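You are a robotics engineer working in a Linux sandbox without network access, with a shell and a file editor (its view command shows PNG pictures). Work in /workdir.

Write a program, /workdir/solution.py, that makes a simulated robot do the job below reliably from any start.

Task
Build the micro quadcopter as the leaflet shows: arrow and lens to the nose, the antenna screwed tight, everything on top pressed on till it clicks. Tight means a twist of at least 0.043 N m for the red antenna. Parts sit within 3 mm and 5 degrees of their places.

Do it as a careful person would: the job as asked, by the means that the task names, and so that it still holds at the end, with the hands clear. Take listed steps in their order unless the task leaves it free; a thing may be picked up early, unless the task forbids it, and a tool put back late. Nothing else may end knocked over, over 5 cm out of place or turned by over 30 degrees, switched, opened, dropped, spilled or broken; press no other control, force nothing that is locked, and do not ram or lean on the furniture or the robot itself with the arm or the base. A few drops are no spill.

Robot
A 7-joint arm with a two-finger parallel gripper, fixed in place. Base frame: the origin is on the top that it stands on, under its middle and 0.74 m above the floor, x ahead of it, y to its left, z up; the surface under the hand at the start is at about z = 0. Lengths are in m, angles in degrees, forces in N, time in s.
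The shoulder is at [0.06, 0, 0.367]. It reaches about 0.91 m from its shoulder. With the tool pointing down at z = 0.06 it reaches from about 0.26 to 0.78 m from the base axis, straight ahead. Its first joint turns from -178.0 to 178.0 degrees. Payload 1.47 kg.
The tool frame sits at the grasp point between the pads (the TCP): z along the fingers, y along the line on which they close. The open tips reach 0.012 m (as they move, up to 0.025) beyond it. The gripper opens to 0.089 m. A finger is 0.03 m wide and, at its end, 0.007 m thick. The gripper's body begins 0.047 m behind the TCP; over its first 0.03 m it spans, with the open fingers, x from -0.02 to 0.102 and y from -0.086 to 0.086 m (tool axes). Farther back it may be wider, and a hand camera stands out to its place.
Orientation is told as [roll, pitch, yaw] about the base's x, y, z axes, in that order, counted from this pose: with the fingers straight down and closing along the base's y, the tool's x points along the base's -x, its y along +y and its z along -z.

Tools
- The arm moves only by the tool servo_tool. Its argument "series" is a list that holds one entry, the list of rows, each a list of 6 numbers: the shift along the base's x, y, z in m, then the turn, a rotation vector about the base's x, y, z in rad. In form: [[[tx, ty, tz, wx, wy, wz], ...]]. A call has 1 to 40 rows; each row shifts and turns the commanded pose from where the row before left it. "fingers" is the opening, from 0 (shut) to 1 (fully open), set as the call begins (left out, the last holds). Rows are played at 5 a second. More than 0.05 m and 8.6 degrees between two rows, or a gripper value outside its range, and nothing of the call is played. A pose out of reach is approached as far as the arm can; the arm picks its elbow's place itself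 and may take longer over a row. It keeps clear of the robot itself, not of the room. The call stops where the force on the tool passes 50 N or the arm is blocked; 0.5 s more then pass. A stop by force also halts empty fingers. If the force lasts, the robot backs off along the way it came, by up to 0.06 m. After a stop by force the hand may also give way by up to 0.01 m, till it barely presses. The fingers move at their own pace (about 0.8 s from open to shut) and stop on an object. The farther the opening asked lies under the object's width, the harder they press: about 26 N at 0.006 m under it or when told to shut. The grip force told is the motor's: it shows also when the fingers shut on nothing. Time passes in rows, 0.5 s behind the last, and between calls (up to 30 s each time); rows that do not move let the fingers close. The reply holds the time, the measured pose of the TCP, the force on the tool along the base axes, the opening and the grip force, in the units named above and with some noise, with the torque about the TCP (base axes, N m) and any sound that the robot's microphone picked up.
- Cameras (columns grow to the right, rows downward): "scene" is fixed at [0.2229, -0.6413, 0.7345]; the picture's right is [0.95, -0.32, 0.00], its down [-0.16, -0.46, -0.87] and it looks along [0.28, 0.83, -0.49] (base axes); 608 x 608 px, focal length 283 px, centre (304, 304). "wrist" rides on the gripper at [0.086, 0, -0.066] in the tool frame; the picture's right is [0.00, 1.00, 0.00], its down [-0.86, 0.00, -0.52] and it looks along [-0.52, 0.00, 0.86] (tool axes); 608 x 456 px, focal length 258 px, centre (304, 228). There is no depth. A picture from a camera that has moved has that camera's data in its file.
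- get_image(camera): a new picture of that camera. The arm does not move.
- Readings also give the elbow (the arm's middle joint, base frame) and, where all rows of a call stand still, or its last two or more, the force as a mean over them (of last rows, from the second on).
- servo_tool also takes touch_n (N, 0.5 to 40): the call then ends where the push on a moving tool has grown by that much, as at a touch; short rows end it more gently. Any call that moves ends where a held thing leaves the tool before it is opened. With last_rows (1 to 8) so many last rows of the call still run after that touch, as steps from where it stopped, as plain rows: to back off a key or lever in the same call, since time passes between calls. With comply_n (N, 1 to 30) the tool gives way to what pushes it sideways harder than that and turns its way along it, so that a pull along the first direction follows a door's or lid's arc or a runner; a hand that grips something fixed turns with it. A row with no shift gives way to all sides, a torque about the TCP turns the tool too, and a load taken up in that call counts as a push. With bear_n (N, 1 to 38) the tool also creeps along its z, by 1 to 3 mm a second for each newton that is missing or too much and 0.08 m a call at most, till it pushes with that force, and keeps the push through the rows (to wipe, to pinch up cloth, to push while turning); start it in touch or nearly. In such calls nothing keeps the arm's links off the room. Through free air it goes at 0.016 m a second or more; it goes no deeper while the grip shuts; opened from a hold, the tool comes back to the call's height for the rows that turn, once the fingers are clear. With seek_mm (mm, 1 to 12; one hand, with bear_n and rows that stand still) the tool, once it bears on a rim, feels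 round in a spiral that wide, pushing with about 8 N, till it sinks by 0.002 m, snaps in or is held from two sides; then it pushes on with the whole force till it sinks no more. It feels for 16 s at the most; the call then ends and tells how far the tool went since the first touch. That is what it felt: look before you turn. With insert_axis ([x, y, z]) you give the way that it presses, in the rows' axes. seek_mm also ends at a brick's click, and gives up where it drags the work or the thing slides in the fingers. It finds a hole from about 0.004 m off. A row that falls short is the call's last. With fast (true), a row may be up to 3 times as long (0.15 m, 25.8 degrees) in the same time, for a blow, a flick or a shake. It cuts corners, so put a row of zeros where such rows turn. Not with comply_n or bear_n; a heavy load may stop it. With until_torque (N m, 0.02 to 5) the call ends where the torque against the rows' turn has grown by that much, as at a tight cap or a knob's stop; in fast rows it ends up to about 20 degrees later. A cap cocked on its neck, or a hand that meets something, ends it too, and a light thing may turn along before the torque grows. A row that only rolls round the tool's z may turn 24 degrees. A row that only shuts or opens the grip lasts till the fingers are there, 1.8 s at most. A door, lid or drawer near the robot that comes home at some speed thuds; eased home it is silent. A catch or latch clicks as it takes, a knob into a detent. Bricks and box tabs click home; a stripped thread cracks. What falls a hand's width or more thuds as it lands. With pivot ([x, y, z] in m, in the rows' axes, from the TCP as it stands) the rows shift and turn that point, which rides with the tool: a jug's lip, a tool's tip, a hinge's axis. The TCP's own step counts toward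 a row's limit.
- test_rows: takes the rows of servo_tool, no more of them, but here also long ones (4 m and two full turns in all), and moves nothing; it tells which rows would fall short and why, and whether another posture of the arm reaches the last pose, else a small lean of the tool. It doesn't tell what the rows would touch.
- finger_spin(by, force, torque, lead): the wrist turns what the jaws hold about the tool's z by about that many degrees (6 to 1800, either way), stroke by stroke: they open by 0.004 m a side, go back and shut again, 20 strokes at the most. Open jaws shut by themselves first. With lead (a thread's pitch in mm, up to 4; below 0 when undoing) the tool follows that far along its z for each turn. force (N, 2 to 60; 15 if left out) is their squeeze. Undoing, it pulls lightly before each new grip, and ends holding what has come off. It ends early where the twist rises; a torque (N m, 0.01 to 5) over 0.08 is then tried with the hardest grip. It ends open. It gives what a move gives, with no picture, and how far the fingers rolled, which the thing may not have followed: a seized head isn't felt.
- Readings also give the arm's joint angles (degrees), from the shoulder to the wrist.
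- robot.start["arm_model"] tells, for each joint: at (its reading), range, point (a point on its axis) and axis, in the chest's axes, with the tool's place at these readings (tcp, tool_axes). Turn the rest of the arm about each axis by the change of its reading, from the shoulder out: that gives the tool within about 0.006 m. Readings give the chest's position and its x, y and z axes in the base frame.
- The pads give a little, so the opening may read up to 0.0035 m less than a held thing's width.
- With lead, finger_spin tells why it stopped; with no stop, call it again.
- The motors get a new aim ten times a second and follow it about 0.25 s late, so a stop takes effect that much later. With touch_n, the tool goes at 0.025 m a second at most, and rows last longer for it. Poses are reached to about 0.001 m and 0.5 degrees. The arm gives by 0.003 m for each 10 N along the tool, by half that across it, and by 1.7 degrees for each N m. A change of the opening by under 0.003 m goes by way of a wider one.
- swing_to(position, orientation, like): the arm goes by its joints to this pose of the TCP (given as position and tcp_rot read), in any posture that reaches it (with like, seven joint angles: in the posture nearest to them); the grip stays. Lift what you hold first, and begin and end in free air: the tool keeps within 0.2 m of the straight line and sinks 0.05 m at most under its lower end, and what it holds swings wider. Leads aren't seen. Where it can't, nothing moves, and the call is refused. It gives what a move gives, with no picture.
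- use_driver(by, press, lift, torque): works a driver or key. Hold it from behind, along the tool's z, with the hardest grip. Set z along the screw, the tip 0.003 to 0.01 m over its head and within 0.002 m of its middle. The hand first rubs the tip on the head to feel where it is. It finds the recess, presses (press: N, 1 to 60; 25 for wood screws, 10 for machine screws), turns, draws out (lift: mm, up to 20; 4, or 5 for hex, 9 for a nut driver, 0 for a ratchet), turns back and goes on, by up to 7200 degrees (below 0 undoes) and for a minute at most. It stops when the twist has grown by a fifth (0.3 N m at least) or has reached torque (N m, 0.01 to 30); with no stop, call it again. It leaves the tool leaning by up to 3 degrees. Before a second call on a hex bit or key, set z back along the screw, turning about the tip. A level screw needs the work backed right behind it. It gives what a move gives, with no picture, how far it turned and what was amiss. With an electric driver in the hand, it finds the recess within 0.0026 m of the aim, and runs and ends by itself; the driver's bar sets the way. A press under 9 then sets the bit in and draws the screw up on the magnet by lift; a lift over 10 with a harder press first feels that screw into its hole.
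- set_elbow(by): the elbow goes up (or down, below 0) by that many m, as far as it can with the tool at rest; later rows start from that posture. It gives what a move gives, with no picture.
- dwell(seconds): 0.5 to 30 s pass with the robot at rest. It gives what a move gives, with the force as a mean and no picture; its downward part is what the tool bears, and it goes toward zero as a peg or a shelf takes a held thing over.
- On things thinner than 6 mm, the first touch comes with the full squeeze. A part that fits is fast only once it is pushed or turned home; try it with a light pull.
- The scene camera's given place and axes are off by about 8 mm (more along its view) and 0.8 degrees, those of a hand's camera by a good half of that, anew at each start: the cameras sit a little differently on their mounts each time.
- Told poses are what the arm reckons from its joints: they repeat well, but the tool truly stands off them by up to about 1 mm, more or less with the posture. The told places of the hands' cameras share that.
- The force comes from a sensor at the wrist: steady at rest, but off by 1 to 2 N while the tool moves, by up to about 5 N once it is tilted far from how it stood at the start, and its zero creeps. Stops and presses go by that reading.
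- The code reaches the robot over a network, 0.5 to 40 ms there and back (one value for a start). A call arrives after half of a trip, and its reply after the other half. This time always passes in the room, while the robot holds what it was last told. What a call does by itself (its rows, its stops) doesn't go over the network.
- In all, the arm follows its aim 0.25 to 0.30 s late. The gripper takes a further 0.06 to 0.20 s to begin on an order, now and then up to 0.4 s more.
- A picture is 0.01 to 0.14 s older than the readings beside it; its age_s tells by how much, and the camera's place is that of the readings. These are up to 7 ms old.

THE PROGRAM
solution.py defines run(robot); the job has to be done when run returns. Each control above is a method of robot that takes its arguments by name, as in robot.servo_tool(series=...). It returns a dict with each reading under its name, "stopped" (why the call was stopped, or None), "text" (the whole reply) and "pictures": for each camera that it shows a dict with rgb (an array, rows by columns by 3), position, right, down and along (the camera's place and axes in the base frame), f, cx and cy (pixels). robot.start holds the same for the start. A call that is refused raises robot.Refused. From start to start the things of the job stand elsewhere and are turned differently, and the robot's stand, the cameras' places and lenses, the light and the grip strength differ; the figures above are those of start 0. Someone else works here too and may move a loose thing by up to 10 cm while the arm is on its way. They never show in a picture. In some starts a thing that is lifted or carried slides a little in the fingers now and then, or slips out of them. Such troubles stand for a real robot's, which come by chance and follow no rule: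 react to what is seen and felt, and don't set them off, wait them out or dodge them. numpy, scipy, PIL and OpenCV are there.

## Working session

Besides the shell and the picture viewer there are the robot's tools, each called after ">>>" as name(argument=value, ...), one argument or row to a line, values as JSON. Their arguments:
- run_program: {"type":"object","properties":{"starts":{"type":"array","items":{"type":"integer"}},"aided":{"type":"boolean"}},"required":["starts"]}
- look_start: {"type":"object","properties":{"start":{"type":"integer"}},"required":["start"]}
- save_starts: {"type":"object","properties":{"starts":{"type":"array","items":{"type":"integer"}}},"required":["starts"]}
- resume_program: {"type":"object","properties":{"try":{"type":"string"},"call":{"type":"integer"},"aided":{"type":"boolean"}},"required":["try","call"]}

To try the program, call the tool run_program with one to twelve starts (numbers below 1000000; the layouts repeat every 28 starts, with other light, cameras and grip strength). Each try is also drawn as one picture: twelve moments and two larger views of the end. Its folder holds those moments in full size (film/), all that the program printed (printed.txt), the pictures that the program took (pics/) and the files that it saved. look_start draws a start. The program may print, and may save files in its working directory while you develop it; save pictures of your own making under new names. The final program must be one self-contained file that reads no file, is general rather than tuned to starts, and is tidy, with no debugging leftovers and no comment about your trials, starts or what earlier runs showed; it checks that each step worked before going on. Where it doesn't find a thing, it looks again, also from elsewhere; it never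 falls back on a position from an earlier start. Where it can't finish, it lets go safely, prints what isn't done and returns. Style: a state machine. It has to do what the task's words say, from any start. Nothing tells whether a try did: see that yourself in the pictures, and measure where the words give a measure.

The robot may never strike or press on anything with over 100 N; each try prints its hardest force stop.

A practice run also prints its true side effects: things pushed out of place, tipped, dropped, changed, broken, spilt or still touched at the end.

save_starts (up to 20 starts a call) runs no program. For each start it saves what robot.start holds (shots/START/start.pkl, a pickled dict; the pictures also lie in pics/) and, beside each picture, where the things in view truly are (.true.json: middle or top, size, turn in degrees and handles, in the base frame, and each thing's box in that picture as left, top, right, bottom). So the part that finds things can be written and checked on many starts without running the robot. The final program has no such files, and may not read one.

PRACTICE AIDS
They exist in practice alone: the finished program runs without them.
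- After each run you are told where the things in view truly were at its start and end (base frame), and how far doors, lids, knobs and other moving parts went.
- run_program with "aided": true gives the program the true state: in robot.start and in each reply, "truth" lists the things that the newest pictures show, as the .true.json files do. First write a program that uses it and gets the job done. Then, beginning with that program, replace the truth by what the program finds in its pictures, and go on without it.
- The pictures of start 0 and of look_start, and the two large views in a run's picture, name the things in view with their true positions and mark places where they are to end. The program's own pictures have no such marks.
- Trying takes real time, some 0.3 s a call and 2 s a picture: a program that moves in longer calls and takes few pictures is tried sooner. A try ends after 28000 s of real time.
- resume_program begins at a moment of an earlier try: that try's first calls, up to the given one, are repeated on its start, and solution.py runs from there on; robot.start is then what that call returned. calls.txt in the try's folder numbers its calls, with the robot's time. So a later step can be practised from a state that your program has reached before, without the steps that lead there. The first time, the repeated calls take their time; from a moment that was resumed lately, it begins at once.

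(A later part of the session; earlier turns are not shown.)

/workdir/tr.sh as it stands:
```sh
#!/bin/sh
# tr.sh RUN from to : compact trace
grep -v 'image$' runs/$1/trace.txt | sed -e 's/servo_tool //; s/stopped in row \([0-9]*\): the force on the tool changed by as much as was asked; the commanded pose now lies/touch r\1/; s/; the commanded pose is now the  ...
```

```bash
cd /workdir && ./tr.sh 059_start157 425 812 175 | grep -v "^  #.*fingers: 1.0\|set_elbow" | cut -c1-150 | head -260
```

```text
  #425 t=697.5 14 p=[0.7419,0.2167,0.0689] rot=[-0.2,10.0,-176.4] F=[0.2,-0.1,0.1] w=0.0276 g=0.0 j=[23,63,-8,66,7,41,12]
  confirm True (744.5,215.8,0.1) tilt 0.0 yaw -176.3
  #428 t=699.9 9 {touch_n: 4} p=[0.7427,0.2154,0.0271] rot=[-0.2,9.9,-176.4] F=[-0.4,-0.4,-0.4] w=0.0276 g=0.0 j=[23,69,-8,63,7,39,12]
  #429 t=700.6 1 {touch_n: 4} p=[0.7408,0.2155,0.0278] rot=[0.3,10.1,-176.4] F=[0.0,-0.3,-0.5] w=0.0276 g=0.1 j=[23,68,-8,64,6,39,12]
  #430 t=701.7 1 {fingers: 0.0} p=[0.7418,0.2161,0.0283] rot=[0.3,10.1,-176.4] F=[0.1,-0.1,0.3] w=0.012 g=28.0 j=[23,68,-8,64,6,39,12]
  #431 t=703.2 5 p=[0.7416,0.2158,0.0673] rot=[0.3,10.1,-176.3] F=[-0.2,0.1,-0.5] w=0.012 g=27.4 j=[23,63,-8,67,6,41,12]
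  hold moved 1.16 turned 0.6 score 0.53 part (743.7,215.8,38.2) tilt 0.0 yaw -176.7
== seat #432 t=703.2 tries=0 built=9 orange propeller (744.5,215.8,0.1) tilt 0.0 yaw -176.3 score 0.73
  #434 t=706.7 14 p=[0.4068,0.2352,0.1247] rot=[0.2,10.6,-179.4] F=[0.7,-0.8,-0.3] w=0.0 g=22.9 j=[56,11,-20,147,-10,14,45] STOP stopped in row 14: th
  !! seat: the orange propeller slipped out of the fingers
== find_fallen #434 t=706.7 tries=1 built=9 orange propeller (409.1,235.1,95.6) tilt 0.5 yaw -179.8 score 0.73
  #435 t=708.4 4 {touch_n: 5} p=[0.4081,0.2358,0.1551] rot=[0.1,10.6,-179.3] F=[0.0,-0.4,-0.5] w=0.0 g=22.5 j=[56,6,-21,146,-12,20,46]
  discover 0.5s missing 0 frame (425.7,279.0,26.0) tilt 0.0 yaw -0.4
     orange propeller (489.3,238.9,48.2) tilt 29.4 yaw -44.5 0.67
== choose #441 t=714.3 tries=1 built=9 
== refind_frame #441 t=714.3 tries=1 built=9 
  follow_frame 1.2s (425.7,279.0,26.0) tilt 0.0 yaw -0.4
== choose #447 t=721.5 tries=1 built=9 
== inspect #447 t=721.5 tries=1 built=9 orange propeller (489.3,238.9,48.2) tilt 29.4 yaw -44.5 score 0.67
== grip #459 t=739.6 tries=1 built=9 orange propeller (486.7,240.5,55.6) tilt 150.8 yaw -44.9 score 0.63
  grip_for 93.2s direct=False w=1.0 open=27.0 lean=31 slant=120 heading=64 at=[40.  -6.3 -8.1]
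  #460 t=770.9 1 {fingers: 0.304} p=[0.4859,0.2364,0.1312] rot=[0.0,0.1,59.8] F=[-0.4,-0.3,-0.2] w=0.0265 g=0.1 j=[74,31,-46,123,35,40,125]
  #463 t=779.4 34 p=[0.5311,0.2244,0.1169] rot=[-29.2,10.1,-92.8] F=[-0.3,-0.5,-1.1] w=0.0265 g=0.0 j=[6,46,15,88,8,72,-75]
  confirm True (486.8,240.4,55.5) tilt 150.9 yaw -44.8
  #466 t=781.7 8 {touch_n: 4} p=[0.5115,0.2224,0.0818] rot=[-29.6,10.5,-92.9] F=[0.1,-0.2,-0.3] w=0.0265 g=0.2 j=[6,47,16,93,9,66,-76]
  #467 t=782.8 1 {fingers: 0.0} p=[0.5112,0.2225,0.0818] rot=[-29.7,10.5,-92.4] F=[-1.2,-0.8,0.1] w=0.0013 g=23.5 j=[6,47,16,93,8,66,-77]
  #468 t=784.6 5 p=[0.5308,0.2231,0.1175] rot=[-29.6,10.5,-92.4] F=[-0.5,-0.1,-0.8] w=0.0 g=22.7 j=[5,46,16,88,8,72,-76] STOP stopped in row 5: the he
  !! grip: the orange propeller slipped out of the fingers
== find_fallen #468 t=784.6 tries=2 built=9 orange propeller (505.6,240.9,91.6) tilt 150.8 yaw -44.8 score 0.63
  #469 t=786.4 4 {touch_n: 5} p=[0.5309,0.2226,0.1474] rot=[-29.6,10.5,-92.4] F=[-0.6,-0.7,-0.9] w=0.0 g=22.2 j=[5,43,16,88,8,75,-75]
  discover 0.5s missing 0 frame (425.7,279.0,26.0) tilt 0.0 yaw -0.4
     orange propeller (486.6,241.2,46.8) tilt 47.3 yaw 145.7 0.39
== choose #475 t=793.5 tries=2 built=9 
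== refind_frame #475 t=793.5 tries=2 built=9 
  follow_frame 1.3s (425.7,279.0,26.0) tilt 0.0 yaw -0.4
== choose #481 t=800.3 tries=2 built=9 
== inspect #481 t=800.3 tries=2 built=9 orange propeller (486.6,241.2,46.8) tilt 47.3 yaw 145.7 score 0.39
== grip #493 t=821.1 tries=2 built=9 orange propeller (487.7,249.7,54.8) tilt 139.5 yaw 133.3 score 0.61
  grip_for 164.3s None
== unfasten #493 t=821.1 tries=3 built=9 duct (475.5,236.7,37.0) tilt 0.0 yaw 119.6 score 0.57
  #494 t=852.3 1 {fingers: 0.832} p=[0.4842,0.2415,0.1286] rot=[-0.1,0.1,60.1] F=[-0.1,-0.2,-0.1] w=0.0741 g=0.0 j=[53,24,-24,124,16,35,138]
  #496 t=857.3 22 p=[0.4699,0.2361,0.1154] rot=[-0.3,-20.1,-164.9] F=[0.0,-0.3,0.0] w=0.0741 g=0.0 j=[27,33,1,107,5,60,10]
  #498 t=859.6 9 {touch_n: 4} p=[0.4693,0.2357,0.0755] rot=[-0.2,-20.1,-165.0] F=[-0.4,-0.2,-0.2] w=0.0741 g=0.1 j=[27,38,1,107,5,55,10]
  #499 t=861.3 1 {fingers: 0.0} p=[0.4694,0.2354,0.0756] rot=[0.1,-20.0,-165.3] F=[-0.2,-0.3,-0.1] w=0.058 g=27.7 j=[27,38,1,107,5,55,10]
  #500 t=862.2 2 {touch_n: 8} p=[0.469,0.2353,0.0772] rot=[0.3,-19.9,-165.3] F=[-0.2,0.2,-1.7] w=0.058 g=26.9 j=[27,37,1,107,4,55,10]
  #501 t=863.5 4 {touch_n: 8} p=[0.4702,0.2357,0.0769] rot=[0.1,-20.3,-165.2] F=[-3.0,-1.1,0.1] w=0.058 g=28.0 j=[27,38,1,106,4,56,10] HEARD pop
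  #502 t=866.2 11 p=[0.4699,0.2356,0.1169] rot=[0.1,-20.0,-165.3] F=[0.1,-0.3,-0.5] w=0.058 g=27.2 j=[27,33,1,107,4,60,10]
== set_down #502 t=866.2 tries=3 built=8 duct (475.5,236.7,37.0) tilt 0.0 yaw 119.6 score 0.57
  #504 t=869.2 11 p=[0.5802,0.2166,0.0822] rot=[0.0,-19.9,-160.9] F=[0.0,0.1,0.0] w=0.058 g=27.7 j=[22,53,0,78,1,70,2]
  hold moved 1.08 turned 0.3 score 0.72 part (586.4,218.6,44.7) tilt 0.4 yaw 124.0
  #506 t=871.2 6 {touch_n: 3} p=[0.5798,0.2163,0.0601] rot=[0.0,-19.9,-160.5] F=[0.1,-0.4,-0.2] w=0.058 g=27.3 j=[22,55,0,77,1,67,2]
  #507 t=872.8 5 {touch_n: 2} p=[0.5795,0.2163,0.0563] rot=[0.1,-19.9,-160.5] F=[-0.5,-0.4,1.4] w=0.058 g=27.6 j=[22,56,0,77,1,67,2]
  #508 t=873.7 1 {fingers: 0.81} p=[0.5794,0.2163,0.0562] rot=[0.1,-20.0,-160.5] F=[0.1,-0.1,0.0] w=0.072 g=0.0 j=[22,56,0,77,1,67,2]
  #509 t=875.2 5 p=[0.5796,0.2162,0.0964] rot=[0.1,-20.0,-160.5] F=[-0.3,-0.1,-0.1] w=0.072 g=0.0 j=[22,51,0,78,1,71,2]
== choose #509 t=875.2 tries=4 built=8 duct (585.7,218.3,18.8) tilt 0.4 yaw 124.4 score 0.57
== refind_frame #509 t=875.2 tries=4 built=8 duct (585.7,218.3,18.8) tilt 0.4 yaw 124.4 score 0.57
  follow_frame 1.1s (425.7,279.0,26.0) tilt 0.0 yaw -0.4
== choose #515 t=882.1 tries=4 built=8 
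== inspect #515 t=882.1 tries=4 built=8 orange propeller (487.7,249.7,54.8) tilt 139.5 yaw 133.3 score 0.61
  discover 0.3s missing 0 frame (425.7,279.0,26.0) tilt 0.0 yaw -0.4
     orange propeller (597.4,231.6,34.5) tilt 140.3 yaw -43.3 0.64
  !! inspect: the orange propeller is not where it was seen
== choose #521 t=890.7 tries=5 built=8 orange propeller (487.7,249.7,54.8) tilt 139.5 yaw 133.3 score 0.61
== inspect #521 t=890.7 tries=5 built=8 orange propeller (597.4,231.6,34.5) tilt 140.3 yaw -43.3 score 0.64
== grip #533 t=909.3 tries=5 built=8 orange propeller (596.9,231.7,35.6) tilt 141.8 yaw -42.2 score 0.52
  grip_for 29.8s None
== inspect #533 t=909.3 tries=6 built=8 duct (585.7,218.5,18.8) tilt 0.1 yaw 125.7 score 0.74
== grip #545 t=959.4 tries=6 built=8 duct (585.8,218.3,18.8) tilt 0.4 yaw 5.2 score 0.75
  grip_for 1.2s direct=False w=58.0 open=74.0 lean=10 slant=10 heading=28 at=[-5.8 -5.8 28. ]
  #546 t=964.4 1 {fingers: 0.832} p=[0.5817,0.2148,0.107] rot=[0.0,-0.1,45.3] F=[-0.5,-0.3,-0.3] w=0.0741 g=0.1 j=[53,42,-34,104,33,44,136]
  #548 t=970.4 27 p=[0.5814,0.213,0.0879] rot=[0.0,10.6,-129.8] F=[-0.2,-0.4,-0.4] w=0.0741 g=0.0 j=[14,35,7,115,3,21,-34]
  confirm True (585.6,218.1,18.0) tilt 0.0 yaw 5.4
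  #551 t=973.4 9 {touch_n: 4} p=[0.581,0.2128,0.0452] rot=[-0.2,10.0,-129.8] F=[-0.5,-0.3,-0.5] w=0.0741 g=0.1 j=[14,42,7,113,3,17,-34]
  #552 t=974.1 1 {touch_n: 4} p=[0.5808,0.2128,0.0453] rot=[-0.3,10.0,-129.8] F=[-0.3,-0.3,-0.6] w=0.0741 g=0.1 j=[14,42,7,113,3,17,-34]
  #553 t=975.9 1 {fingers: 0.0} p=[0.5808,0.2129,0.0452] rot=[-0.3,10.0,-129.8] F=[-0.3,-0.5,-0.4] w=0.0577 g=27.7 j=[14,42,7,113,3,17,-34]
  #554 t=977.5 5 p=[0.5803,0.212,0.0853] rot=[-0.3,9.9,-129.8] F=[0.0,-0.3,-0.5] w=0.0577 g=28.2 j=[14,36,7,115,3,22,-33]
  hold moved 0.36 turned 0.1 score 0.65 part (584.9,217.4,58.4) tilt 0.2 yaw 5.4
== set_down #555 t=977.5 tries=6 built=8 duct (585.6,218.1,18.0) tilt 0.0 yaw 5.4 score 0.75
  #557 t=982.3 19 p=[0.2301,0.3343,0.07] rot=[-0.3,10.0,-42.7] F=[0.0,-0.3,-0.2] w=0.0577 g=27.5 j=[27,21,30,149,-1,11,-81]
  hold moved 0.59 turned 1.0 score 0.60 part (224.6,339.5,43.6) tilt 0.9 yaw 92.4
  #559 t=984.3 6 {touch_n: 3} p=[0.2309,0.3342,0.0471] rot=[-0.3,10.0,-42.8] F=[-0.2,-0.4,-0.3] w=0.0577 g=27.3 j=[31,26,25,148,-4,8,-80]
  #560 t=985.7 4 {touch_n: 2} p=[0.2312,0.3343,0.0454] rot=[-0.3,10.0,-42.8] F=[-0.3,-0.4,0.0] w=0.0577 g=27.6 j=[31,26,24,148,-4,7,-80] STOP touch r4
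  #561 t=986.8 1 {fingers: 0.81} p=[0.2304,0.3336,0.0454] rot=[-0.3,10.0,-42.8] F=[-0.3,-0.5,-0.3] w=0.0723 g=0.1 j=[31,26,24,148,-4,7,-80]
  #562 t=988.4 5 p=[0.2296,0.3327,0.0851] rot=[-0.3,10.0,-42.8] F=[-0.1,-0.3,-0.8] w=0.0723 g=0.0 j=[23,18,34,150,1,14,-82]
== choose #562 t=988.4 tries=7 built=8 duct (225.7,339.5,19.0) tilt 0.9 yaw 92.3 score 0.75
== inspect #562 t=988.4 tries=7 built=8 duct (225.7,339.5,19.0) tilt 0.9 yaw 92.3 score 0.75
== grip #575 t=1009.6 tries=7 built=8 duct (224.9,338.8,18.9) tilt 0.6 yaw 91.8 score 0.66
  grip_for 0.7s direct=True w=58.0 open=74.0 lean=1 slant=0 heading=-2 at=[ 0.  -0.  29.2]
  #576 t=1013.6 1 {fingers: 0.832} p=[0.2208,0.3417,0.1073] rot=[0.0,0.0,-30.0] F=[-0.5,-0.4,-0.3] w=0.0736 g=0.0 j=[33,12,29,148,-16,22,-74]
  #578 t=1017.0 14 p=[0.2249,0.3391,0.0879] rot=[-0.2,-0.6,-118.1] F=[-0.5,-0.4,-0.3] w=0.0736 g=0.0 j=[48,15,14,147,-11,19,10]
  confirm True (225.0,338.8,18.9) tilt 0.4 yaw 91.9
  #581 t=1019.6 8 {touch_n: 4} p=[0.2249,0.3394,0.0479] rot=[0.1,-0.2,-118.0] F=[-0.3,-0.6,-0.3] w=0.0736 g=0.0 j=[52,23,8,146,-17,12,15]
  #582 t=1021.5 1 {fingers: 0.0} p=[0.225,0.3394,0.0477] rot=[0.1,-0.2,-118.0] F=[-0.5,-0.9,-0.1] w=0.0572 g=27.8 j=[52,23,8,146,-17,12,15]
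  #583 t=1023.0 5 p=[0.2256,0.339,0.0878] rot=[0.0,-0.2,-118.0] F=[-0.4,-0.4,-0.6] w=0.0572 g=27.3 j=[48,15,14,148,-12,18,10]
  hold moved 0.29 turned 0.8 score 0.65 part (225.4,338.3,59.2) tilt 0.5 yaw 91.9
== seat #584 t=1023.0 tries=7 built=8 duct (225.0,338.8,18.9) tilt 0.4 yaw 91.9 score 0.66
  #586 t=1027.2 15 p=[0.4768,0.2359,0.098] rot=[-0.2,-0.4,149.8] F=[-0.3,-0.3,-0.7] w=0.0572 g=27.8 j=[37,25,-7,126,7,29,54]
  hold moved 0.15 turned 0.4 score 0.67 part (476.2,236.2,69.4) tilt 0.4 yaw -0.3
  frame (425.7,279.0,26.0) tilt 0.0 yaw -0.4
  #588 t=1028.7 3 {touch_n: 3} p=[0.4761,0.236,0.0882] rot=[0.2,-0.6,149.6] F=[-0.1,-0.7,-0.5] w=0.0572 g=27.2 j=[37,27,-7,126,8,28,54]
  #589 t=1033.2 20 {touch_n: 3} p=[0.4761,0.2365,0.0686] rot=[0.2,-0.6,149.6] F=[-0.2,-0.3,-0.3] w=0.0572 g=27.6 j=[36,30,-6,125,8,25,54]
  #590 t=1033.9 1 p=[0.4763,0.2367,0.0681] rot=[0.1,-0.6,149.6] F=[0.0,-0.4,0.1] w=0.0572 g=27.3 j=[36,30,-6,125,8,25,54]
  #591 t=1034.7 1 p=[0.4764,0.2366,0.0667] rot=[0.0,-0.5,149.6] F=[-0.2,-0.8,0.9] w=0.0572 g=27.9 j=[36,30,-6,125,8,25,54] HEARD snap
  pressed clicked=True height 1.1
  #592 t=1036.1 1 {fingers: 0.731} p=[0.4764,0.2366,0.0666] rot=[0.5,-0.7,149.6] F=[-0.3,-0.4,-0.3] w=0.0653 g=0.0 j=[36,30,-6,125,8,26,54]
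  #593 t=1037.4 4 p=[0.4763,0.2361,0.1069] rot=[0.4,-0.7,149.6] F=[-0.3,-0.3,-0.5] w=0.0653 g=0.0 j=[37,24,-7,126,7,31,55]
== check #593 t=1037.4 tries=7 built=8 duct (475.7,236.8,38.1) tilt 0.2 yaw -0.5 score 0.66
  on_seat True clicked=True score 0.64 off (0.2,-0.1,1.0) tilt 0.2 yaw -0.3
== choose #594 t=1037.4 tries=0 built=9 
== inspect #594 t=1037.4 tries=0 built=9 orange propeller (617.2,116.5,13.2) tilt 157.6 yaw -2.1 score 0.71
== grip #600 t=1044.5 tries=0 built=9 orange propeller (616.9,116.6,13.5) tilt 158.9 yaw -1.5 score 0.72
  grip_for 1.1s direct=False w=11.4 open=22.4 lean=9 slant=160 heading=-16 at=[ -2.2   0.  -20. ]
  #601 t=1047.6 1 {fingers: 0.252} p=[0.6127,0.1212,0.085] rot=[0.1,-0.1,-75.0] F=[-0.2,-0.2,-0.4] w=0.0221 g=0.0 j=[-5,41,19,104,-20,38,-80]
  #603 t=1051.6 17 p=[0.6205,0.1078,0.0725] rot=[-9.0,0.7,175.0] F=[-0.4,-0.3,-0.6] w=0.0221 g=0.1 j=[5,40,4,106,12,32,3]
  confirm True (616.9,116.7,13.5) tilt 159.2 yaw -1.6
  #606 t=1053.7 8 {touch_n: 4} p=[0.6207,0.1141,0.0334] rot=[-8.6,0.9,175.1] F=[-0.4,-0.1,-0.3] w=0.0221 g=0.1 j=[6,46,4,104,12,27,4]
  #607 t=1054.9 1 {fingers: 0.0} p=[0.6207,0.1141,0.0334] rot=[-8.6,1.0,175.1] F=[-0.6,-0.2,-0.1] w=0.012 g=27.7 j=[6,46,4,104,12,27,4]
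  #608 t=1056.2 4 p=[0.6194,0.1071,0.0715] rot=[-8.6,0.9,175.1] F=[-0.5,-0.3,-0.6] w=0.012 g=28.3 j=[6,40,4,106,11,31,4]
  hold moved 0.51 turned 1.7 score 0.58 part (615.5,110.2,51.4) tilt 159.0 yaw -3.3
== set_down #609 t=1056.2 tries=0 built=9 orange propeller (616.9,116.7,13.5) tilt 159.2 yaw -1.6 score 0.72
  #611 t=1060.4 24 p=[0.4037,0.2334,0.1255] rot=[-10.2,10.0,-115.9] F=[-0.2,-1.0,-0.6] w=0.0 g=21.9 j=[-1,14,31,142,17,24,-52] STOP stopped in row 15:
  !! set_down: the orange propeller slipped out of the fingers
== find_fallen #611 t=1060.4 tries=2 built=9 orange propeller (400.3,234.0,105.0) tilt 165.7 yaw 66.2 score 0.72
  #612 t=1062.1 4 {touch_n: 5} p=[0.404,0.2338,0.1563] rot=[-10.2,10.0,-115.9] F=[-0.8,-0.4,-0.1] w=0.0 g=21.9 j=[-2,8,32,142,19,30,-53]
  discover 0.7s missing 0 frame (425.7,279.0,26.0) tilt 0.0 yaw -0.4
     orange propeller (474.4,189.1,30.5) tilt 180.0 yaw 137.6 0.68
== choose #618 t=1068.2 tries=2 built=9 
== inspect #618 t=1068.2 tries=2 built=9 orange propeller (474.4,189.1,30.5) tilt 180.0 yaw 137.6 score 0.68
== grip #624 t=1077.1 tries=2 built=9 orange propeller (475.0,188.8,31.5) tilt 178.2 yaw 137.8 score 0.80
  grip_for 1.6s direct=False w=11.4 open=22.4 lean=2 slant=180 heading=-65 at=[-10.   -0.  -13.4]
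  #625 t=1080.5 1 {fingers: 0.252} p=[0.4703,0.1893,0.1018] rot=[0.1,0.0,-30.2] F=[-0.4,-0.2,0.0] w=0.0229 g=0.1 j=[-21,30,44,130,-39,33,-97]
  #628 t=1087.6 27 p=[0.483,0.1824,0.0847] rot=[1.5,-0.6,137.9] F=[-0.5,-0.2,-0.2] w=0.0229 g=0.1 j=[34,26,-10,129,9,28,59]
  confirm True (474.8,188.8,31.5) tilt 177.7 yaw 137.9
  #631 t=1089.8 8 {touch_n: 4} p=[0.4817,0.1814,0.0441] rot=[2.2,-0.2,137.9] F=[-0.4,-0.3,-0.2] w=0.0229 g=0.0 j=[33,32,-8,127,10,23,58]
  #632 t=1090.6 1 {touch_n: 4} p=[0.4817,0.1813,0.0443] rot=[2.2,-0.2,137.9] F=[-0.5,-0.2,-0.3] w=0.0229 g=0.1 j=[33,32,-8,127,10,23,58]
  #633 t=1091.7 1 {fingers: 0.0} p=[0.4816,0.1814,0.0443] rot=[2.3,0.3,138.0] F=[-0.5,-0.4,-0.3] w=0.0125 g=28.0 j=[34,32,-9,127,10,23,59]
  #634 t=1093.2 5 p=[0.4829,0.1825,0.0848] rot=[2.3,0.3,138.0] F=[-0.7,-0.1,-0.2] w=0.012 g=27.7 j=[35,26,-11,128,8,28,60]
  hold moved 0.48 turned 1.1 score 0.31 part (475.0,188.5,72.4) tilt 177.4 yaw 138.1
== set_down #635 t=1093.2 tries=2 built=9 orange propeller (474.8,188.8,31.5) tilt 177.7 yaw 137.9 score 0.80
  #637 t=1097.8 17 p=[0.2291,0.3475,0.0693] rot=[0.0,1.6,-119.8] F=[-0.3,0.0,-0.2] w=0.012 g=28.4 j=[51,19,10,146,-15,13,15]
  hold moved 1.10 turned 1.7 score 0.39 part (224.0,338.3,56.0) tilt 178.8 yaw -118.3
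  #640 t=1099.5 3 p=[0.2295,0.3489,0.0689] rot=[0.0,0.5,-115.3] F=[-0.6,-0.5,-0.3] w=0.012 g=28.6 j=[49,20,12,145,-16,15,11]
  hold moved 0.25 turned 1.0 score 0.38 part (225.0,338.9,55.8) tilt 178.9 yaw -114.0
  #642 t=1101.4 6 {touch_n: 3} p=[0.2299,0.3486,0.0469] rot=[0.0,0.5,-115.3] F=[-0.5,-0.1,-0.2] w=0.012 g=28.1 j=[52,24,9,144,-18,12,13]
  #643 t=1102.7 4 {touch_n: 2} p=[0.2294,0.3484,0.044] rot=[0.0,0.3,-115.0] F=[-0.5,-0.3,0.2] w=0.012 g=28.0 j=[52,25,9,144,-19,12,13] STOP touch r4 o
  #644 t=1103.6 1 {fingers: 0.286} p=[0.2294,0.3484,0.044] rot=[0.0,0.3,-115.0] F=[-0.7,-0.5,0.1] w=0.0252 g=0.1 j=[52,25,9,144,-19,12,13]
  #645 t=1105.1 5 p=[0.2291,0.3493,0.0841] rot=[0.0,0.4,-115.0] F=[-0.6,-0.2,-0.3] w=0.0252 g=0.0 j=[47,17,14,146,-14,18,9]
== inspect #645 t=1105.1 tries=3 built=9 orange propeller (224.9,338.3,31.0) tilt 179.1 yaw -113.7 score 0.80
== grip #651 t=1113.3 tries=3 built=9 orange propeller (224.8,339.7,31.6) tilt 178.2 yaw 66.4 score 0.79
  grip_for 0.7s direct=False w=49.2 open=65.2 lean=48 slant=130 heading=94 at=[ -0.   11.2 -13.7]
  #652 t=1115.6 1 {fingers: 0.733} p=[0.2207,0.3369,0.102] rot=[0.0,0.0,-0.1] F=[-0.6,-0.4,0.0] w=0.0647 g=0.0 j=[23,15,38,148,-24,22,-98]
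  #655 t=1119.2 11 p=[0.2342,0.3355,0.0857] rot=[0.2,48.2,-23.4] F=[-0.9,-0.3,-0.7] w=0.0647 g=0.0 j=[-12,46,51,133,10,41,-128]
  confirm True (224.9,339.8,31.6) tilt 178.7 yaw 66.6
  #658 t=1121.7 9 {touch_n: 4} p=[0.2342,0.3352,0.0453] rot=[0.7,48.5,-22.9] F=[-0.9,-0.5,-0.7] w=0.0647 g=0.1 j=[-9,53,46,131,7,38,-130]
  #659 t=1123.3 1 {fingers: 0.0} p=[0.2341,0.3351,0.0449] rot=[0.7,48.5,-22.9] F=[-0.8,-0.3,-0.4] w=0.0489 g=28.2 j=[-9,53,46,131,7,38,-130]
  #660 t=1124.8 5 p=[0.234,0.3353,0.0852] rot=[0.5,49.1,-22.7] F=[-1.0,-0.4,-1.0] w=0.0489 g=27.8 j=[-12,47,50,133,10,42,-130]
  hold moved 1.47 turned 0.3 score 0.75 part (224.9,339.4,70.6) tilt 179.4 yaw 66.9
== set_down #661 t=1124.8 tries=3 built=9 orange propeller (224.9,339.8,31.6) tilt 178.7 yaw 66.6 score 0.79
  #664 t=1131.8 22 p=[0.2325,0.3498,0.0688] rot=[0.4,-10.3,-119.9] F=[-0.4,0.2,-0.5] w=0.0489 g=27.4 j=[73,23,-8,136,7,32,-2]
  hold moved 0.46 turned 1.6 score 0.69 part (228.8,342.8,52.7) tilt 121.7 yaw -30.0
  #667 t=1133.8 5 p=[0.2325,0.3501,0.0688] rot=[0.2,-11.7,-119.8] F=[-0.5,-0.1,-0.2] w=0.0489 g=27.6 j=[73,24,-8,134,7,34,-2]
  hold moved 0.33 turned 0.9 score 0.70 part (228.4,342.5,52.7) tilt 121.2 yaw -29.8
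  #669 t=1135.6 6 {touch_n: 3} p=[0.2329,0.351,0.0473] rot=[0.0,-12.1,-119.7] F=[-0.5,-0.2,-0.2] w=0.0489 g=27.4 j=[72,28,-7,133,8,32,-3]
  #670 t=1137.0 4 {touch_n: 2} p=[0.2331,0.3511,0.0444] rot=[0.0,-12.1,-120.2] F=[-0.5,-0.3,-0.1] w=0.0489 g=27.8 j=[71,28,-7,133,9,31,-3] STOP touch 
  #671 t=1138.2 1 {fingers: 0.711} p=[0.2331,0.3511,0.0443] rot=[0.0,-12.1,-120.2] F=[-0.5,-0.3,-0.3] w=0.0629 g=0.1 j=[71,28,-7,133,9,31,-3]
  #672 t=1139.5 4 p=[0.2323,0.351,0.084] rot=[0.0,-12.1,-120.3] F=[-0.1,-0.2,-0.2] w=0.0629 g=0.0 j=[72,22,-8,134,6,37,-1]
== inspect #672 t=1139.5 tries=4 built=9 orange propeller (228.9,343.5,28.4) tilt 120.8 yaw -30.2 score 0.79
== grip #678 t=1144.9 tries=4 built=9 orange propeller (232.1,347.9,25.1) tilt 94.2 yaw 149.1 score 0.56
  grip_for 0.8s direct=False w=12.5 open=19.5 lean=18 slant=90 heading=86 at=[  1.9 -23.6   6.2]
  #679 t=1147.7 1 {fingers: 0.219} p=[0.2211,0.3376,0.1025] rot=[0.2,-0.1,0.2] F=[-0.6,-0.4,0.0] w=0.0195 g=0.0 j=[53,11,10,149,-6,20,-112]
  #681 t=1150.0 9 p=[0.2283,0.3383,0.0878] rot=[4.1,17.8,-30.2] F=[-0.4,-0.4,-0.5] w=0.0195 g=0.0 j=[34,16,26,148,39,17,-129]
  confirm True (232.9,348.0,23.8) tilt 90.0 yaw 147.3
  #684 t=1152.4 9 {touch_n: 4} p=[0.2276,0.3435,0.0471] rot=[-0.1,10.0,-32.6] F=[-0.4,-0.1,-0.1] w=0.0195 g=0.0 j=[50,24,12,145,24,12,-110]
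  #685 t=1153.5 1 {fingers: 0.0} p=[0.2277,0.3435,0.0471] rot=[-0.1,10.0,-32.6] F=[-0.9,0.0,-0.3] w=0.0133 g=27.9 j=[50,24,12,145,24,12,-110]
  #686 t=1155.1 5 p=[0.2263,0.3411,0.088] rot=[-0.2,10.0,-32.6] F=[-0.6,-0.4,-0.5] w=0.0133 g=27.9 j=[51,15,11,147,22,19,-107]
  !! measure_hold: the orange propeller is not in the fingers as it should be
  !! grip: the orange propeller is not in the fingers as it should be
== set_down #687 t=1155.1 tries=5 built=9 orange propeller (232.9,348.0,23.8) tilt 90.0 yaw 147.3 score 0.56
  #689 t=1157.3 6 p=[0.2235,0.3408,0.0719] rot=[-0.2,10.1,-41.2] F=[-0.6,0.0,-0.3] w=0.0127 g=27.9 j=[53,18,10,148,28,14,-104]
  !! measure_hold: the orange propeller is not in the fingers as it should be
  #691 t=1159.1 6 {touch_n: 3} p=[0.2242,0.3413,0.05] rot=[-0.2,10.0,-41.2] F=[-0.4,-0.3,-0.4] w=0.0127 g=28.2 j=[52,23,12,146,30,10,-105]
  #692 t=1160.6 4 {touch_n: 2} p=[0.2239,0.3413,0.047] rot=[-0.2,10.0,-41.2] F=[-0.4,-0.1,-0.2] w=0.0127 g=28.0 j=[51,24,12,146,30,10,-106] STOP touch
  #693 t=1161.5 1 {fingers: 0.298} p=[0.2239,0.3413,0.0469] rot=[-0.2,10.0,-41.2] F=[-0.4,-0.2,-0.3] w=0.0265 g=0.0 j=[51,24,12,146,30,10,-106]
  #694 t=1162.9 4 p=[0.2232,0.3398,0.087] rot=[0.0,10.0,-41.1] F=[-0.7,-0.2,-0.4] w=0.0265 g=0.1 j=[53,15,10,149,26,16,-102]
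== inspect #694 t=1162.9 tries=6 built=9 orange propeller (229.5,344.6,23.6) tilt 89.9 yaw 138.7 score 0.56
== grip #700 t=1169.8 tries=6 built=9 orange propeller (229.2,345.3,24.6) tilt 86.7 yaw 138.3 score 0.56
  grip_for 0.5s direct=False w=11.4 open=27.4 lean=10 slant=90 heading=-16 at=[ -0.  -21.9  21.3]
  #701 t=1172.1 1 {fingers: 0.308} p=[0.2307,0.3377,0.1015] rot=[-0.1,0.0,150.1] F=[-0.5,-0.1,-0.1] w=0.0273 g=0.1 j=[94,14,-28,148,18,21,80]
  #703 t=1175.5 14 p=[0.2236,0.3238,0.0867] rot=[-9.0,-3.4,-131.0] F=[-0.6,-0.2,-0.4] w=0.0273 g=0.1 j=[72,14,-9,148,32,22,-16]
  confirm True (228.8,345.4,23.8) tilt 90.0 yaw 139.9
  #706 t=1177.8 9 {touch_n: 4} p=[0.2162,0.3289,0.0455] rot=[0.1,0.2,-130.1] F=[-0.5,-0.3,-0.1] w=0.0273 g=0.2 j=[82,23,-12,148,26,10,-5]
  #707 t=1179.0 1 {fingers: 0.0} p=[0.2159,0.3285,0.0455] rot=[0.1,0.2,-130.1] F=[-0.6,-0.2,0.0] w=0.012 g=27.5 j=[82,23,-12,148,26,10,-5]
  #708 t=1180.5 4 p=[0.22,0.3242,0.085] rot=[-0.1,-0.1,-130.0] F=[-0.6,-0.5,-0.2] w=0.012 g=27.7 j=[87,14,-20,150,18,17,1]
  hold moved 1.03 turned 4.3 score 0.58 part (232.6,340.0,63.3) tilt 92.6 yaw 143.0
== set_down #709 t=1180.5 tries=6 built=9 orange propeller (228.8,345.4,23.8) tilt 90.0 yaw 139.9 score 0.56
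  #711 t=1185.6 22 p=[0.2178,0.3427,0.0762] rot=[5.0,-52.8,-30.0] F=[-0.3,-0.5,0.1] w=0.012 g=27.7 j=[123,38,-33,132,-38,48,-28]
  hold moved 0.32 turned 2.2 score 0.50 part (223.1,341.4,47.1) tilt 39.7 yaw -117.4
  #714 t=1190.2 19 p=[0.2149,0.3385,0.0784] rot=[2.7,-57.6,-5.5] F=[-0.5,-0.4,0.0] w=0.012 g=28.5 j=[134,38,-40,142,-62,38,-19]
  hold moved 0.19 turned 1.7 score 0.46 part (222.8,338.5,49.9) tilt 35.0 yaw -96.6
  #718 t=1195.4 17 p=[0.2141,0.3394,0.0774] rot=[2.8,-57.6,-4.6] F=[-0.5,-0.5,0.2] w=0.012 g=28.1 j=[120,33,-27,141,-71,46,-14]
  hold moved 0.31 turned 0.5 score 0.47 part (222.3,339.6,48.9) tilt 34.9 yaw -96.0
  #720 t=1197.2 6 {touch_n: 3} p=[0.214,0.3391,0.0563] rot=[2.8,-57.5,-4.6] F=[-0.7,0.0,-0.1] w=0.012 g=27.8 j=[119,37,-26,139,-72,44,-11]
  #721 t=1198.7 5 {touch_n: 2} p=[0.2138,0.3387,0.052] rot=[2.8,-57.6,-4.6] F=[-0.7,-0.2,-0.4] w=0.012 g=27.7 j=[119,38,-25,139,-72,44,-10]
  #722 t=1199.8 1 {fingers: 0.286} p=[0.2138,0.3387,0.052] rot=[2.8,-57.6,-4.6] F=[-0.7,-0.2,-0.3] w=0.0252 g=0.0 j=[119,38,-25,139,-72,44,-10]
  #723 t=1201.4 5 p=[0.2129,0.337,0.0917] rot=[2.7,-57.5,-4.5] F=[-0.7,-0.7,-0.1] w=0.0252 g=0.0 j=[119,29,-26,142,-71,48,-15]
== inspect #723 t=1201.4 tries=7 built=9 orange propeller (222.0,338.9,23.5) tilt 34.9 yaw -96.0 score 0.56
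== grip #729 t=1210.4 tries=7 built=9 orange propeller (219.6,339.1,18.1) tilt 0.0 yaw -96.7 score 0.81
  grip_for 0.3s direct=True w=11.4 open=27.4 lean=0 slant=0 heading=19 at=[-0.   0.  28.4]
  #730 t=1212.7 1 {fingers: 0.308} p=[0.2305,0.3374,0.1059] rot=[0.1,-0.2,150.0] F=[-0.4,-0.3,-0.2] w=0.0276 g=0.0 j=[98,13,-32,148,20,22,79]
  #733 t=1217.5 17 p=[0.2196,0.3386,0.0865] rot=[0.1,0.2,-96.9] F=[-0.5,-0.2,0.1] w=0.0276 g=0.0 j=[79,15,-12,148,10,17,-26]
  confirm True (219.7,339.1,18.1) tilt 0.0 yaw -96.8
  #736 t=1219.9 9 {touch_n: 4} p=[0.2196,0.338,0.0469] rot=[0.1,0.2,-97.0] F=[-0.5,-0.3,-0.1] w=0.0276 g=0.1 j=[74,23,-7,147,15,10,-29]
  #737 t=1221.0 1 {fingers: 0.0} p=[0.2196,0.338,0.0469] rot=[0.1,0.2,-97.0] F=[-0.4,-0.4,-0.1] w=0.012 g=27.9 j=[74,23,-7,147,15,10,-29]
  #738 t=1222.3 4 p=[0.2193,0.3392,0.0872] rot=[-0.2,0.0,-96.9] F=[-0.5,-0.2,-0.2] w=0.012 g=27.7 j=[78,15,-11,148,10,18,-26]
  hold moved 0.76 turned 1.1 score 0.57 part (219.4,339.7,59.0) tilt 0.9 yaw -97.1
== seat #739 t=1222.3 tries=7 built=9 orange propeller (219.7,339.1,18.1) tilt 0.0 yaw -96.8 score 0.81
  #741 t=1225.7 13 p=[0.3754,0.2383,0.0989] rot=[0.1,-0.7,179.7] F=[-0.6,-0.6,-0.5] w=0.012 g=28.0 j=[72,18,-31,143,24,24,20]
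  hold moved 0.52 turned 1.4 score 0.54 part (375.5,238.3,70.2) tilt 1.2 yaw 179.7
  frame (425.4,279.1,26.0) tilt 0.0 yaw -0.3
  #743 t=1227.0 3 {touch_n: 3} p=[0.3743,0.2376,0.0896] rot=[-0.2,0.5,179.8] F=[-0.5,-0.5,-0.1] w=0.012 g=27.6 j=[71,19,-29,144,26,21,18]
  #744 t=1228.9 7 {touch_n: 3} p=[0.3743,0.2369,0.0833] rot=[-0.2,0.6,179.8] F=[-0.5,-0.3,-0.2] w=0.012 g=27.6 j=[70,20,-28,144,28,20,17]
  #745 t=1229.6 1 p=[0.3742,0.237,0.0822] rot=[-0.2,0.5,179.8] F=[-0.3,-0.3,-0.3] w=0.012 g=28.2 j=[69,20,-28,144,28,20,17]
  #746 t=1230.3 1 p=[0.3743,0.237,0.0823] rot=[-0.2,0.5,179.8] F=[-0.4,-0.3,-0.2] w=0.012 g=27.4 j=[69,20,-28,144,28,20,17]
  #747 t=1231.1 1 p=[0.3743,0.2369,0.081] rot=[-0.2,0.5,179.8] F=[-0.6,-0.2,-0.1] w=0.012 g=27.6 j=[69,20,-28,144,28,20,17]
  #748 t=1231.8 1 p=[0.3742,0.237,0.0804] rot=[-0.2,0.5,179.8] F=[-1.2,-0.2,0.9] w=0.012 g=28.0 j=[69,21,-27,144,28,20,16]
  #749 t=1232.5 1 p=[0.3743,0.2371,0.0795] rot=[-0.1,0.5,179.8] F=[-1.2,-0.7,0.6] w=0.012 g=28.0 j=[69,21,-27,144,28,20,16] HEARD snap
  pressed clicked=True height -0.5
  #750 t=1234.0 1 {fingers: 0.207} p=[0.3743,0.2371,0.0794] rot=[-0.1,0.5,179.8] F=[-0.5,-0.3,-0.4] w=0.0179 g=0.1 j=[69,21,-27,144,28,20,16]
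  #751 t=1235.3 4 p=[0.3741,0.2371,0.1196] rot=[-0.1,0.5,179.8] F=[-0.6,-0.4,-0.3] w=0.0179 g=0.1 j=[75,13,-35,145,17,25,25]
== check #751 t=1235.3 tries=7 built=9 orange propeller (375.0,237.2,50.8) tilt 0.0 yaw 179.8 score 0.81
  on_seat True clicked=True score 0.72 off (-0.1,0.5,0.7) tilt 0.4 yaw 0.4
== choose #752 t=1235.3 tries=0 built=10 
== inspect #752 t=1235.3 tries=0 built=10 green propeller (443.6,380.8,18.1) tilt 0.0 yaw 123.5 score 0.80
== grip #759 t=1243.0 tries=0 built=10 green propeller (443.6,380.8,18.1) tilt 0.0 yaw 123.1 score 0.75
  grip_for 0.5s direct=True w=11.4 open=27.4 lean=0 slant=0 heading=-102 at=[-0.   0.  28.4]
  #760 t=1245.5 1 {fingers: 0.308} p=[0.4437,0.3746,0.1017] rot=[0.0,-0.1,90.0] F=[-0.6,-0.3,-0.2] w=0.0273 g=0.0 j=[84,43,-43,110,42,44,107]
  #763 t=1248.7 7 p=[0.4442,0.3813,0.0866] rot=[0.1,0.1,123.1] F=[-0.6,-0.3,-0.3] w=0.0273 g=0.0 j=[59,36,-15,111,15,35,92]
  confirm True (443.6,381.0,18.1) tilt 0.0 yaw 123.2
  #766 t=1251.1 9 {touch_n: 4} p=[0.444,0.3813,0.0467] rot=[0.1,0.1,123.1] F=[-0.6,-0.2,0.2] w=0.0273 g=0.0 j=[58,42,-13,110,17,30,90]
  #767 t=1252.2 1 {fingers: 0.0} p=[0.444,0.3812,0.0466] rot=[0.1,0.1,123.0] F=[-0.6,-0.3,-0.2] w=0.012 g=27.9 j=[58,42,-13,110,17,30,90]
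  #768 t=1253.5 4 p=[0.4436,0.3806,0.0869] rot=[0.1,0.1,123.1] F=[-0.6,-0.3,-0.1] w=0.012 g=27.9 j=[59,36,-15,111,15,35,92]
  hold moved 0.72 turned 0.5 score 0.57 part (443.2,381.1,58.8) tilt 0.4 yaw 123.6
== seat #769 t=1253.5 tries=0 built=10 green propeller (443.6,381.0,18.1) tilt 0.0 yaw 123.2 score 0.75
  #771 t=1256.9 13 p=[0.3774,0.3214,0.0988] rot=[0.0,-0.3,179.0] F=[-0.8,-0.5,0.1] w=0.012 g=27.8 j=[52,22,-6,132,6,26,42]
  hold moved 0.70 turned 0.1 score 0.60 part (376.0,321.3,70.3) tilt 0.1 yaw 179.4
  frame (425.2,278.3,26.0) tilt 0.0 yaw -0.1
  #773 t=1258.3 3 {touch_n: 3} p=[0.3763,0.3207,0.0886] rot=[0.0,-0.3,179.5] F=[-0.4,-0.3,-0.1] w=0.012 g=27.5 j=[52,23,-6,132,6,25,41]
  #774 t=1260.0 6 {touch_n: 3} p=[0.3768,0.3203,0.0829] rot=[0.0,-0.4,179.5] F=[-1.6,0.2,0.0] w=0.012 g=28.1 j=[52,24,-6,132,6,24,41]
  #775 t=1260.7 1 p=[0.3765,0.3205,0.082] rot=[0.0,-0.4,179.5] F=[-0.9,-0.3,-0.2] w=0.012 g=27.8 j=[52,24,-6,132,6,24,41]
  #776 t=1261.5 1 p=[0.3765,0.3206,0.082] rot=[0.0,-0.4,179.5] F=[-0.9,-0.2,0.0] w=0.012 g=28.0 j=[52,24,-6,132,6,24,41]
  #777 t=1262.2 1 p=[0.3767,0.3202,0.0809] rot=[0.0,-0.3,179.5] F=[-0.7,-0.3,0.1] w=0.012 g=27.5 j=[52,25,-6,132,6,24,41]
  #778 t=1262.9 1 p=[0.3767,0.3202,0.081] rot=[0.0,-0.3,179.5] F=[-0.6,-0.5,-0.1] w=0.012 g=27.7 j=[52,25,-6,132,6,24,41]
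  #779 t=1263.6 1 p=[0.3767,0.3203,0.0802] rot=[0.0,-0.4,179.5] F=[-1.9,0.7,0.8] w=0.012 g=27.5 j=[51,25,-6,132,6,24,41]
  #780 t=1264.3 1 p=[0.3762,0.3204,0.0793] rot=[0.1,-0.3,179.5] F=[-1.8,1.4,0.3] w=0.012 g=27.7 j=[52,25,-6,132,6,24,41] HEARD snap
  pressed clicked=True height -0.5
  #781 t=1265.3 1 {fingers: 0.207} p=[0.3778,0.3201,0.0788] rot=[0.1,-0.4,179.5] F=[-0.6,-0.2,-0.1] w=0.0179 g=0.1 j=[51,25,-6,132,6,24,41]
  #782 t=1266.8 5 p=[0.3783,0.3205,0.1187] rot=[0.1,-0.4,179.5] F=[-0.7,-0.5,-0.2] w=0.0179 g=0.0 j=[52,19,-7,132,5,29,42]
== check #782 t=1266.8 tries=0 built=10 green propeller (374.8,320.3,50.8) tilt 0.1 yaw 179.9 score 0.75
  on_seat True clicked=True score 0.70 off (0.0,-0.3,-0.5) tilt 0.6 yaw 0.2
== choose #783 t=1266.8 tries=0 built=11 
```

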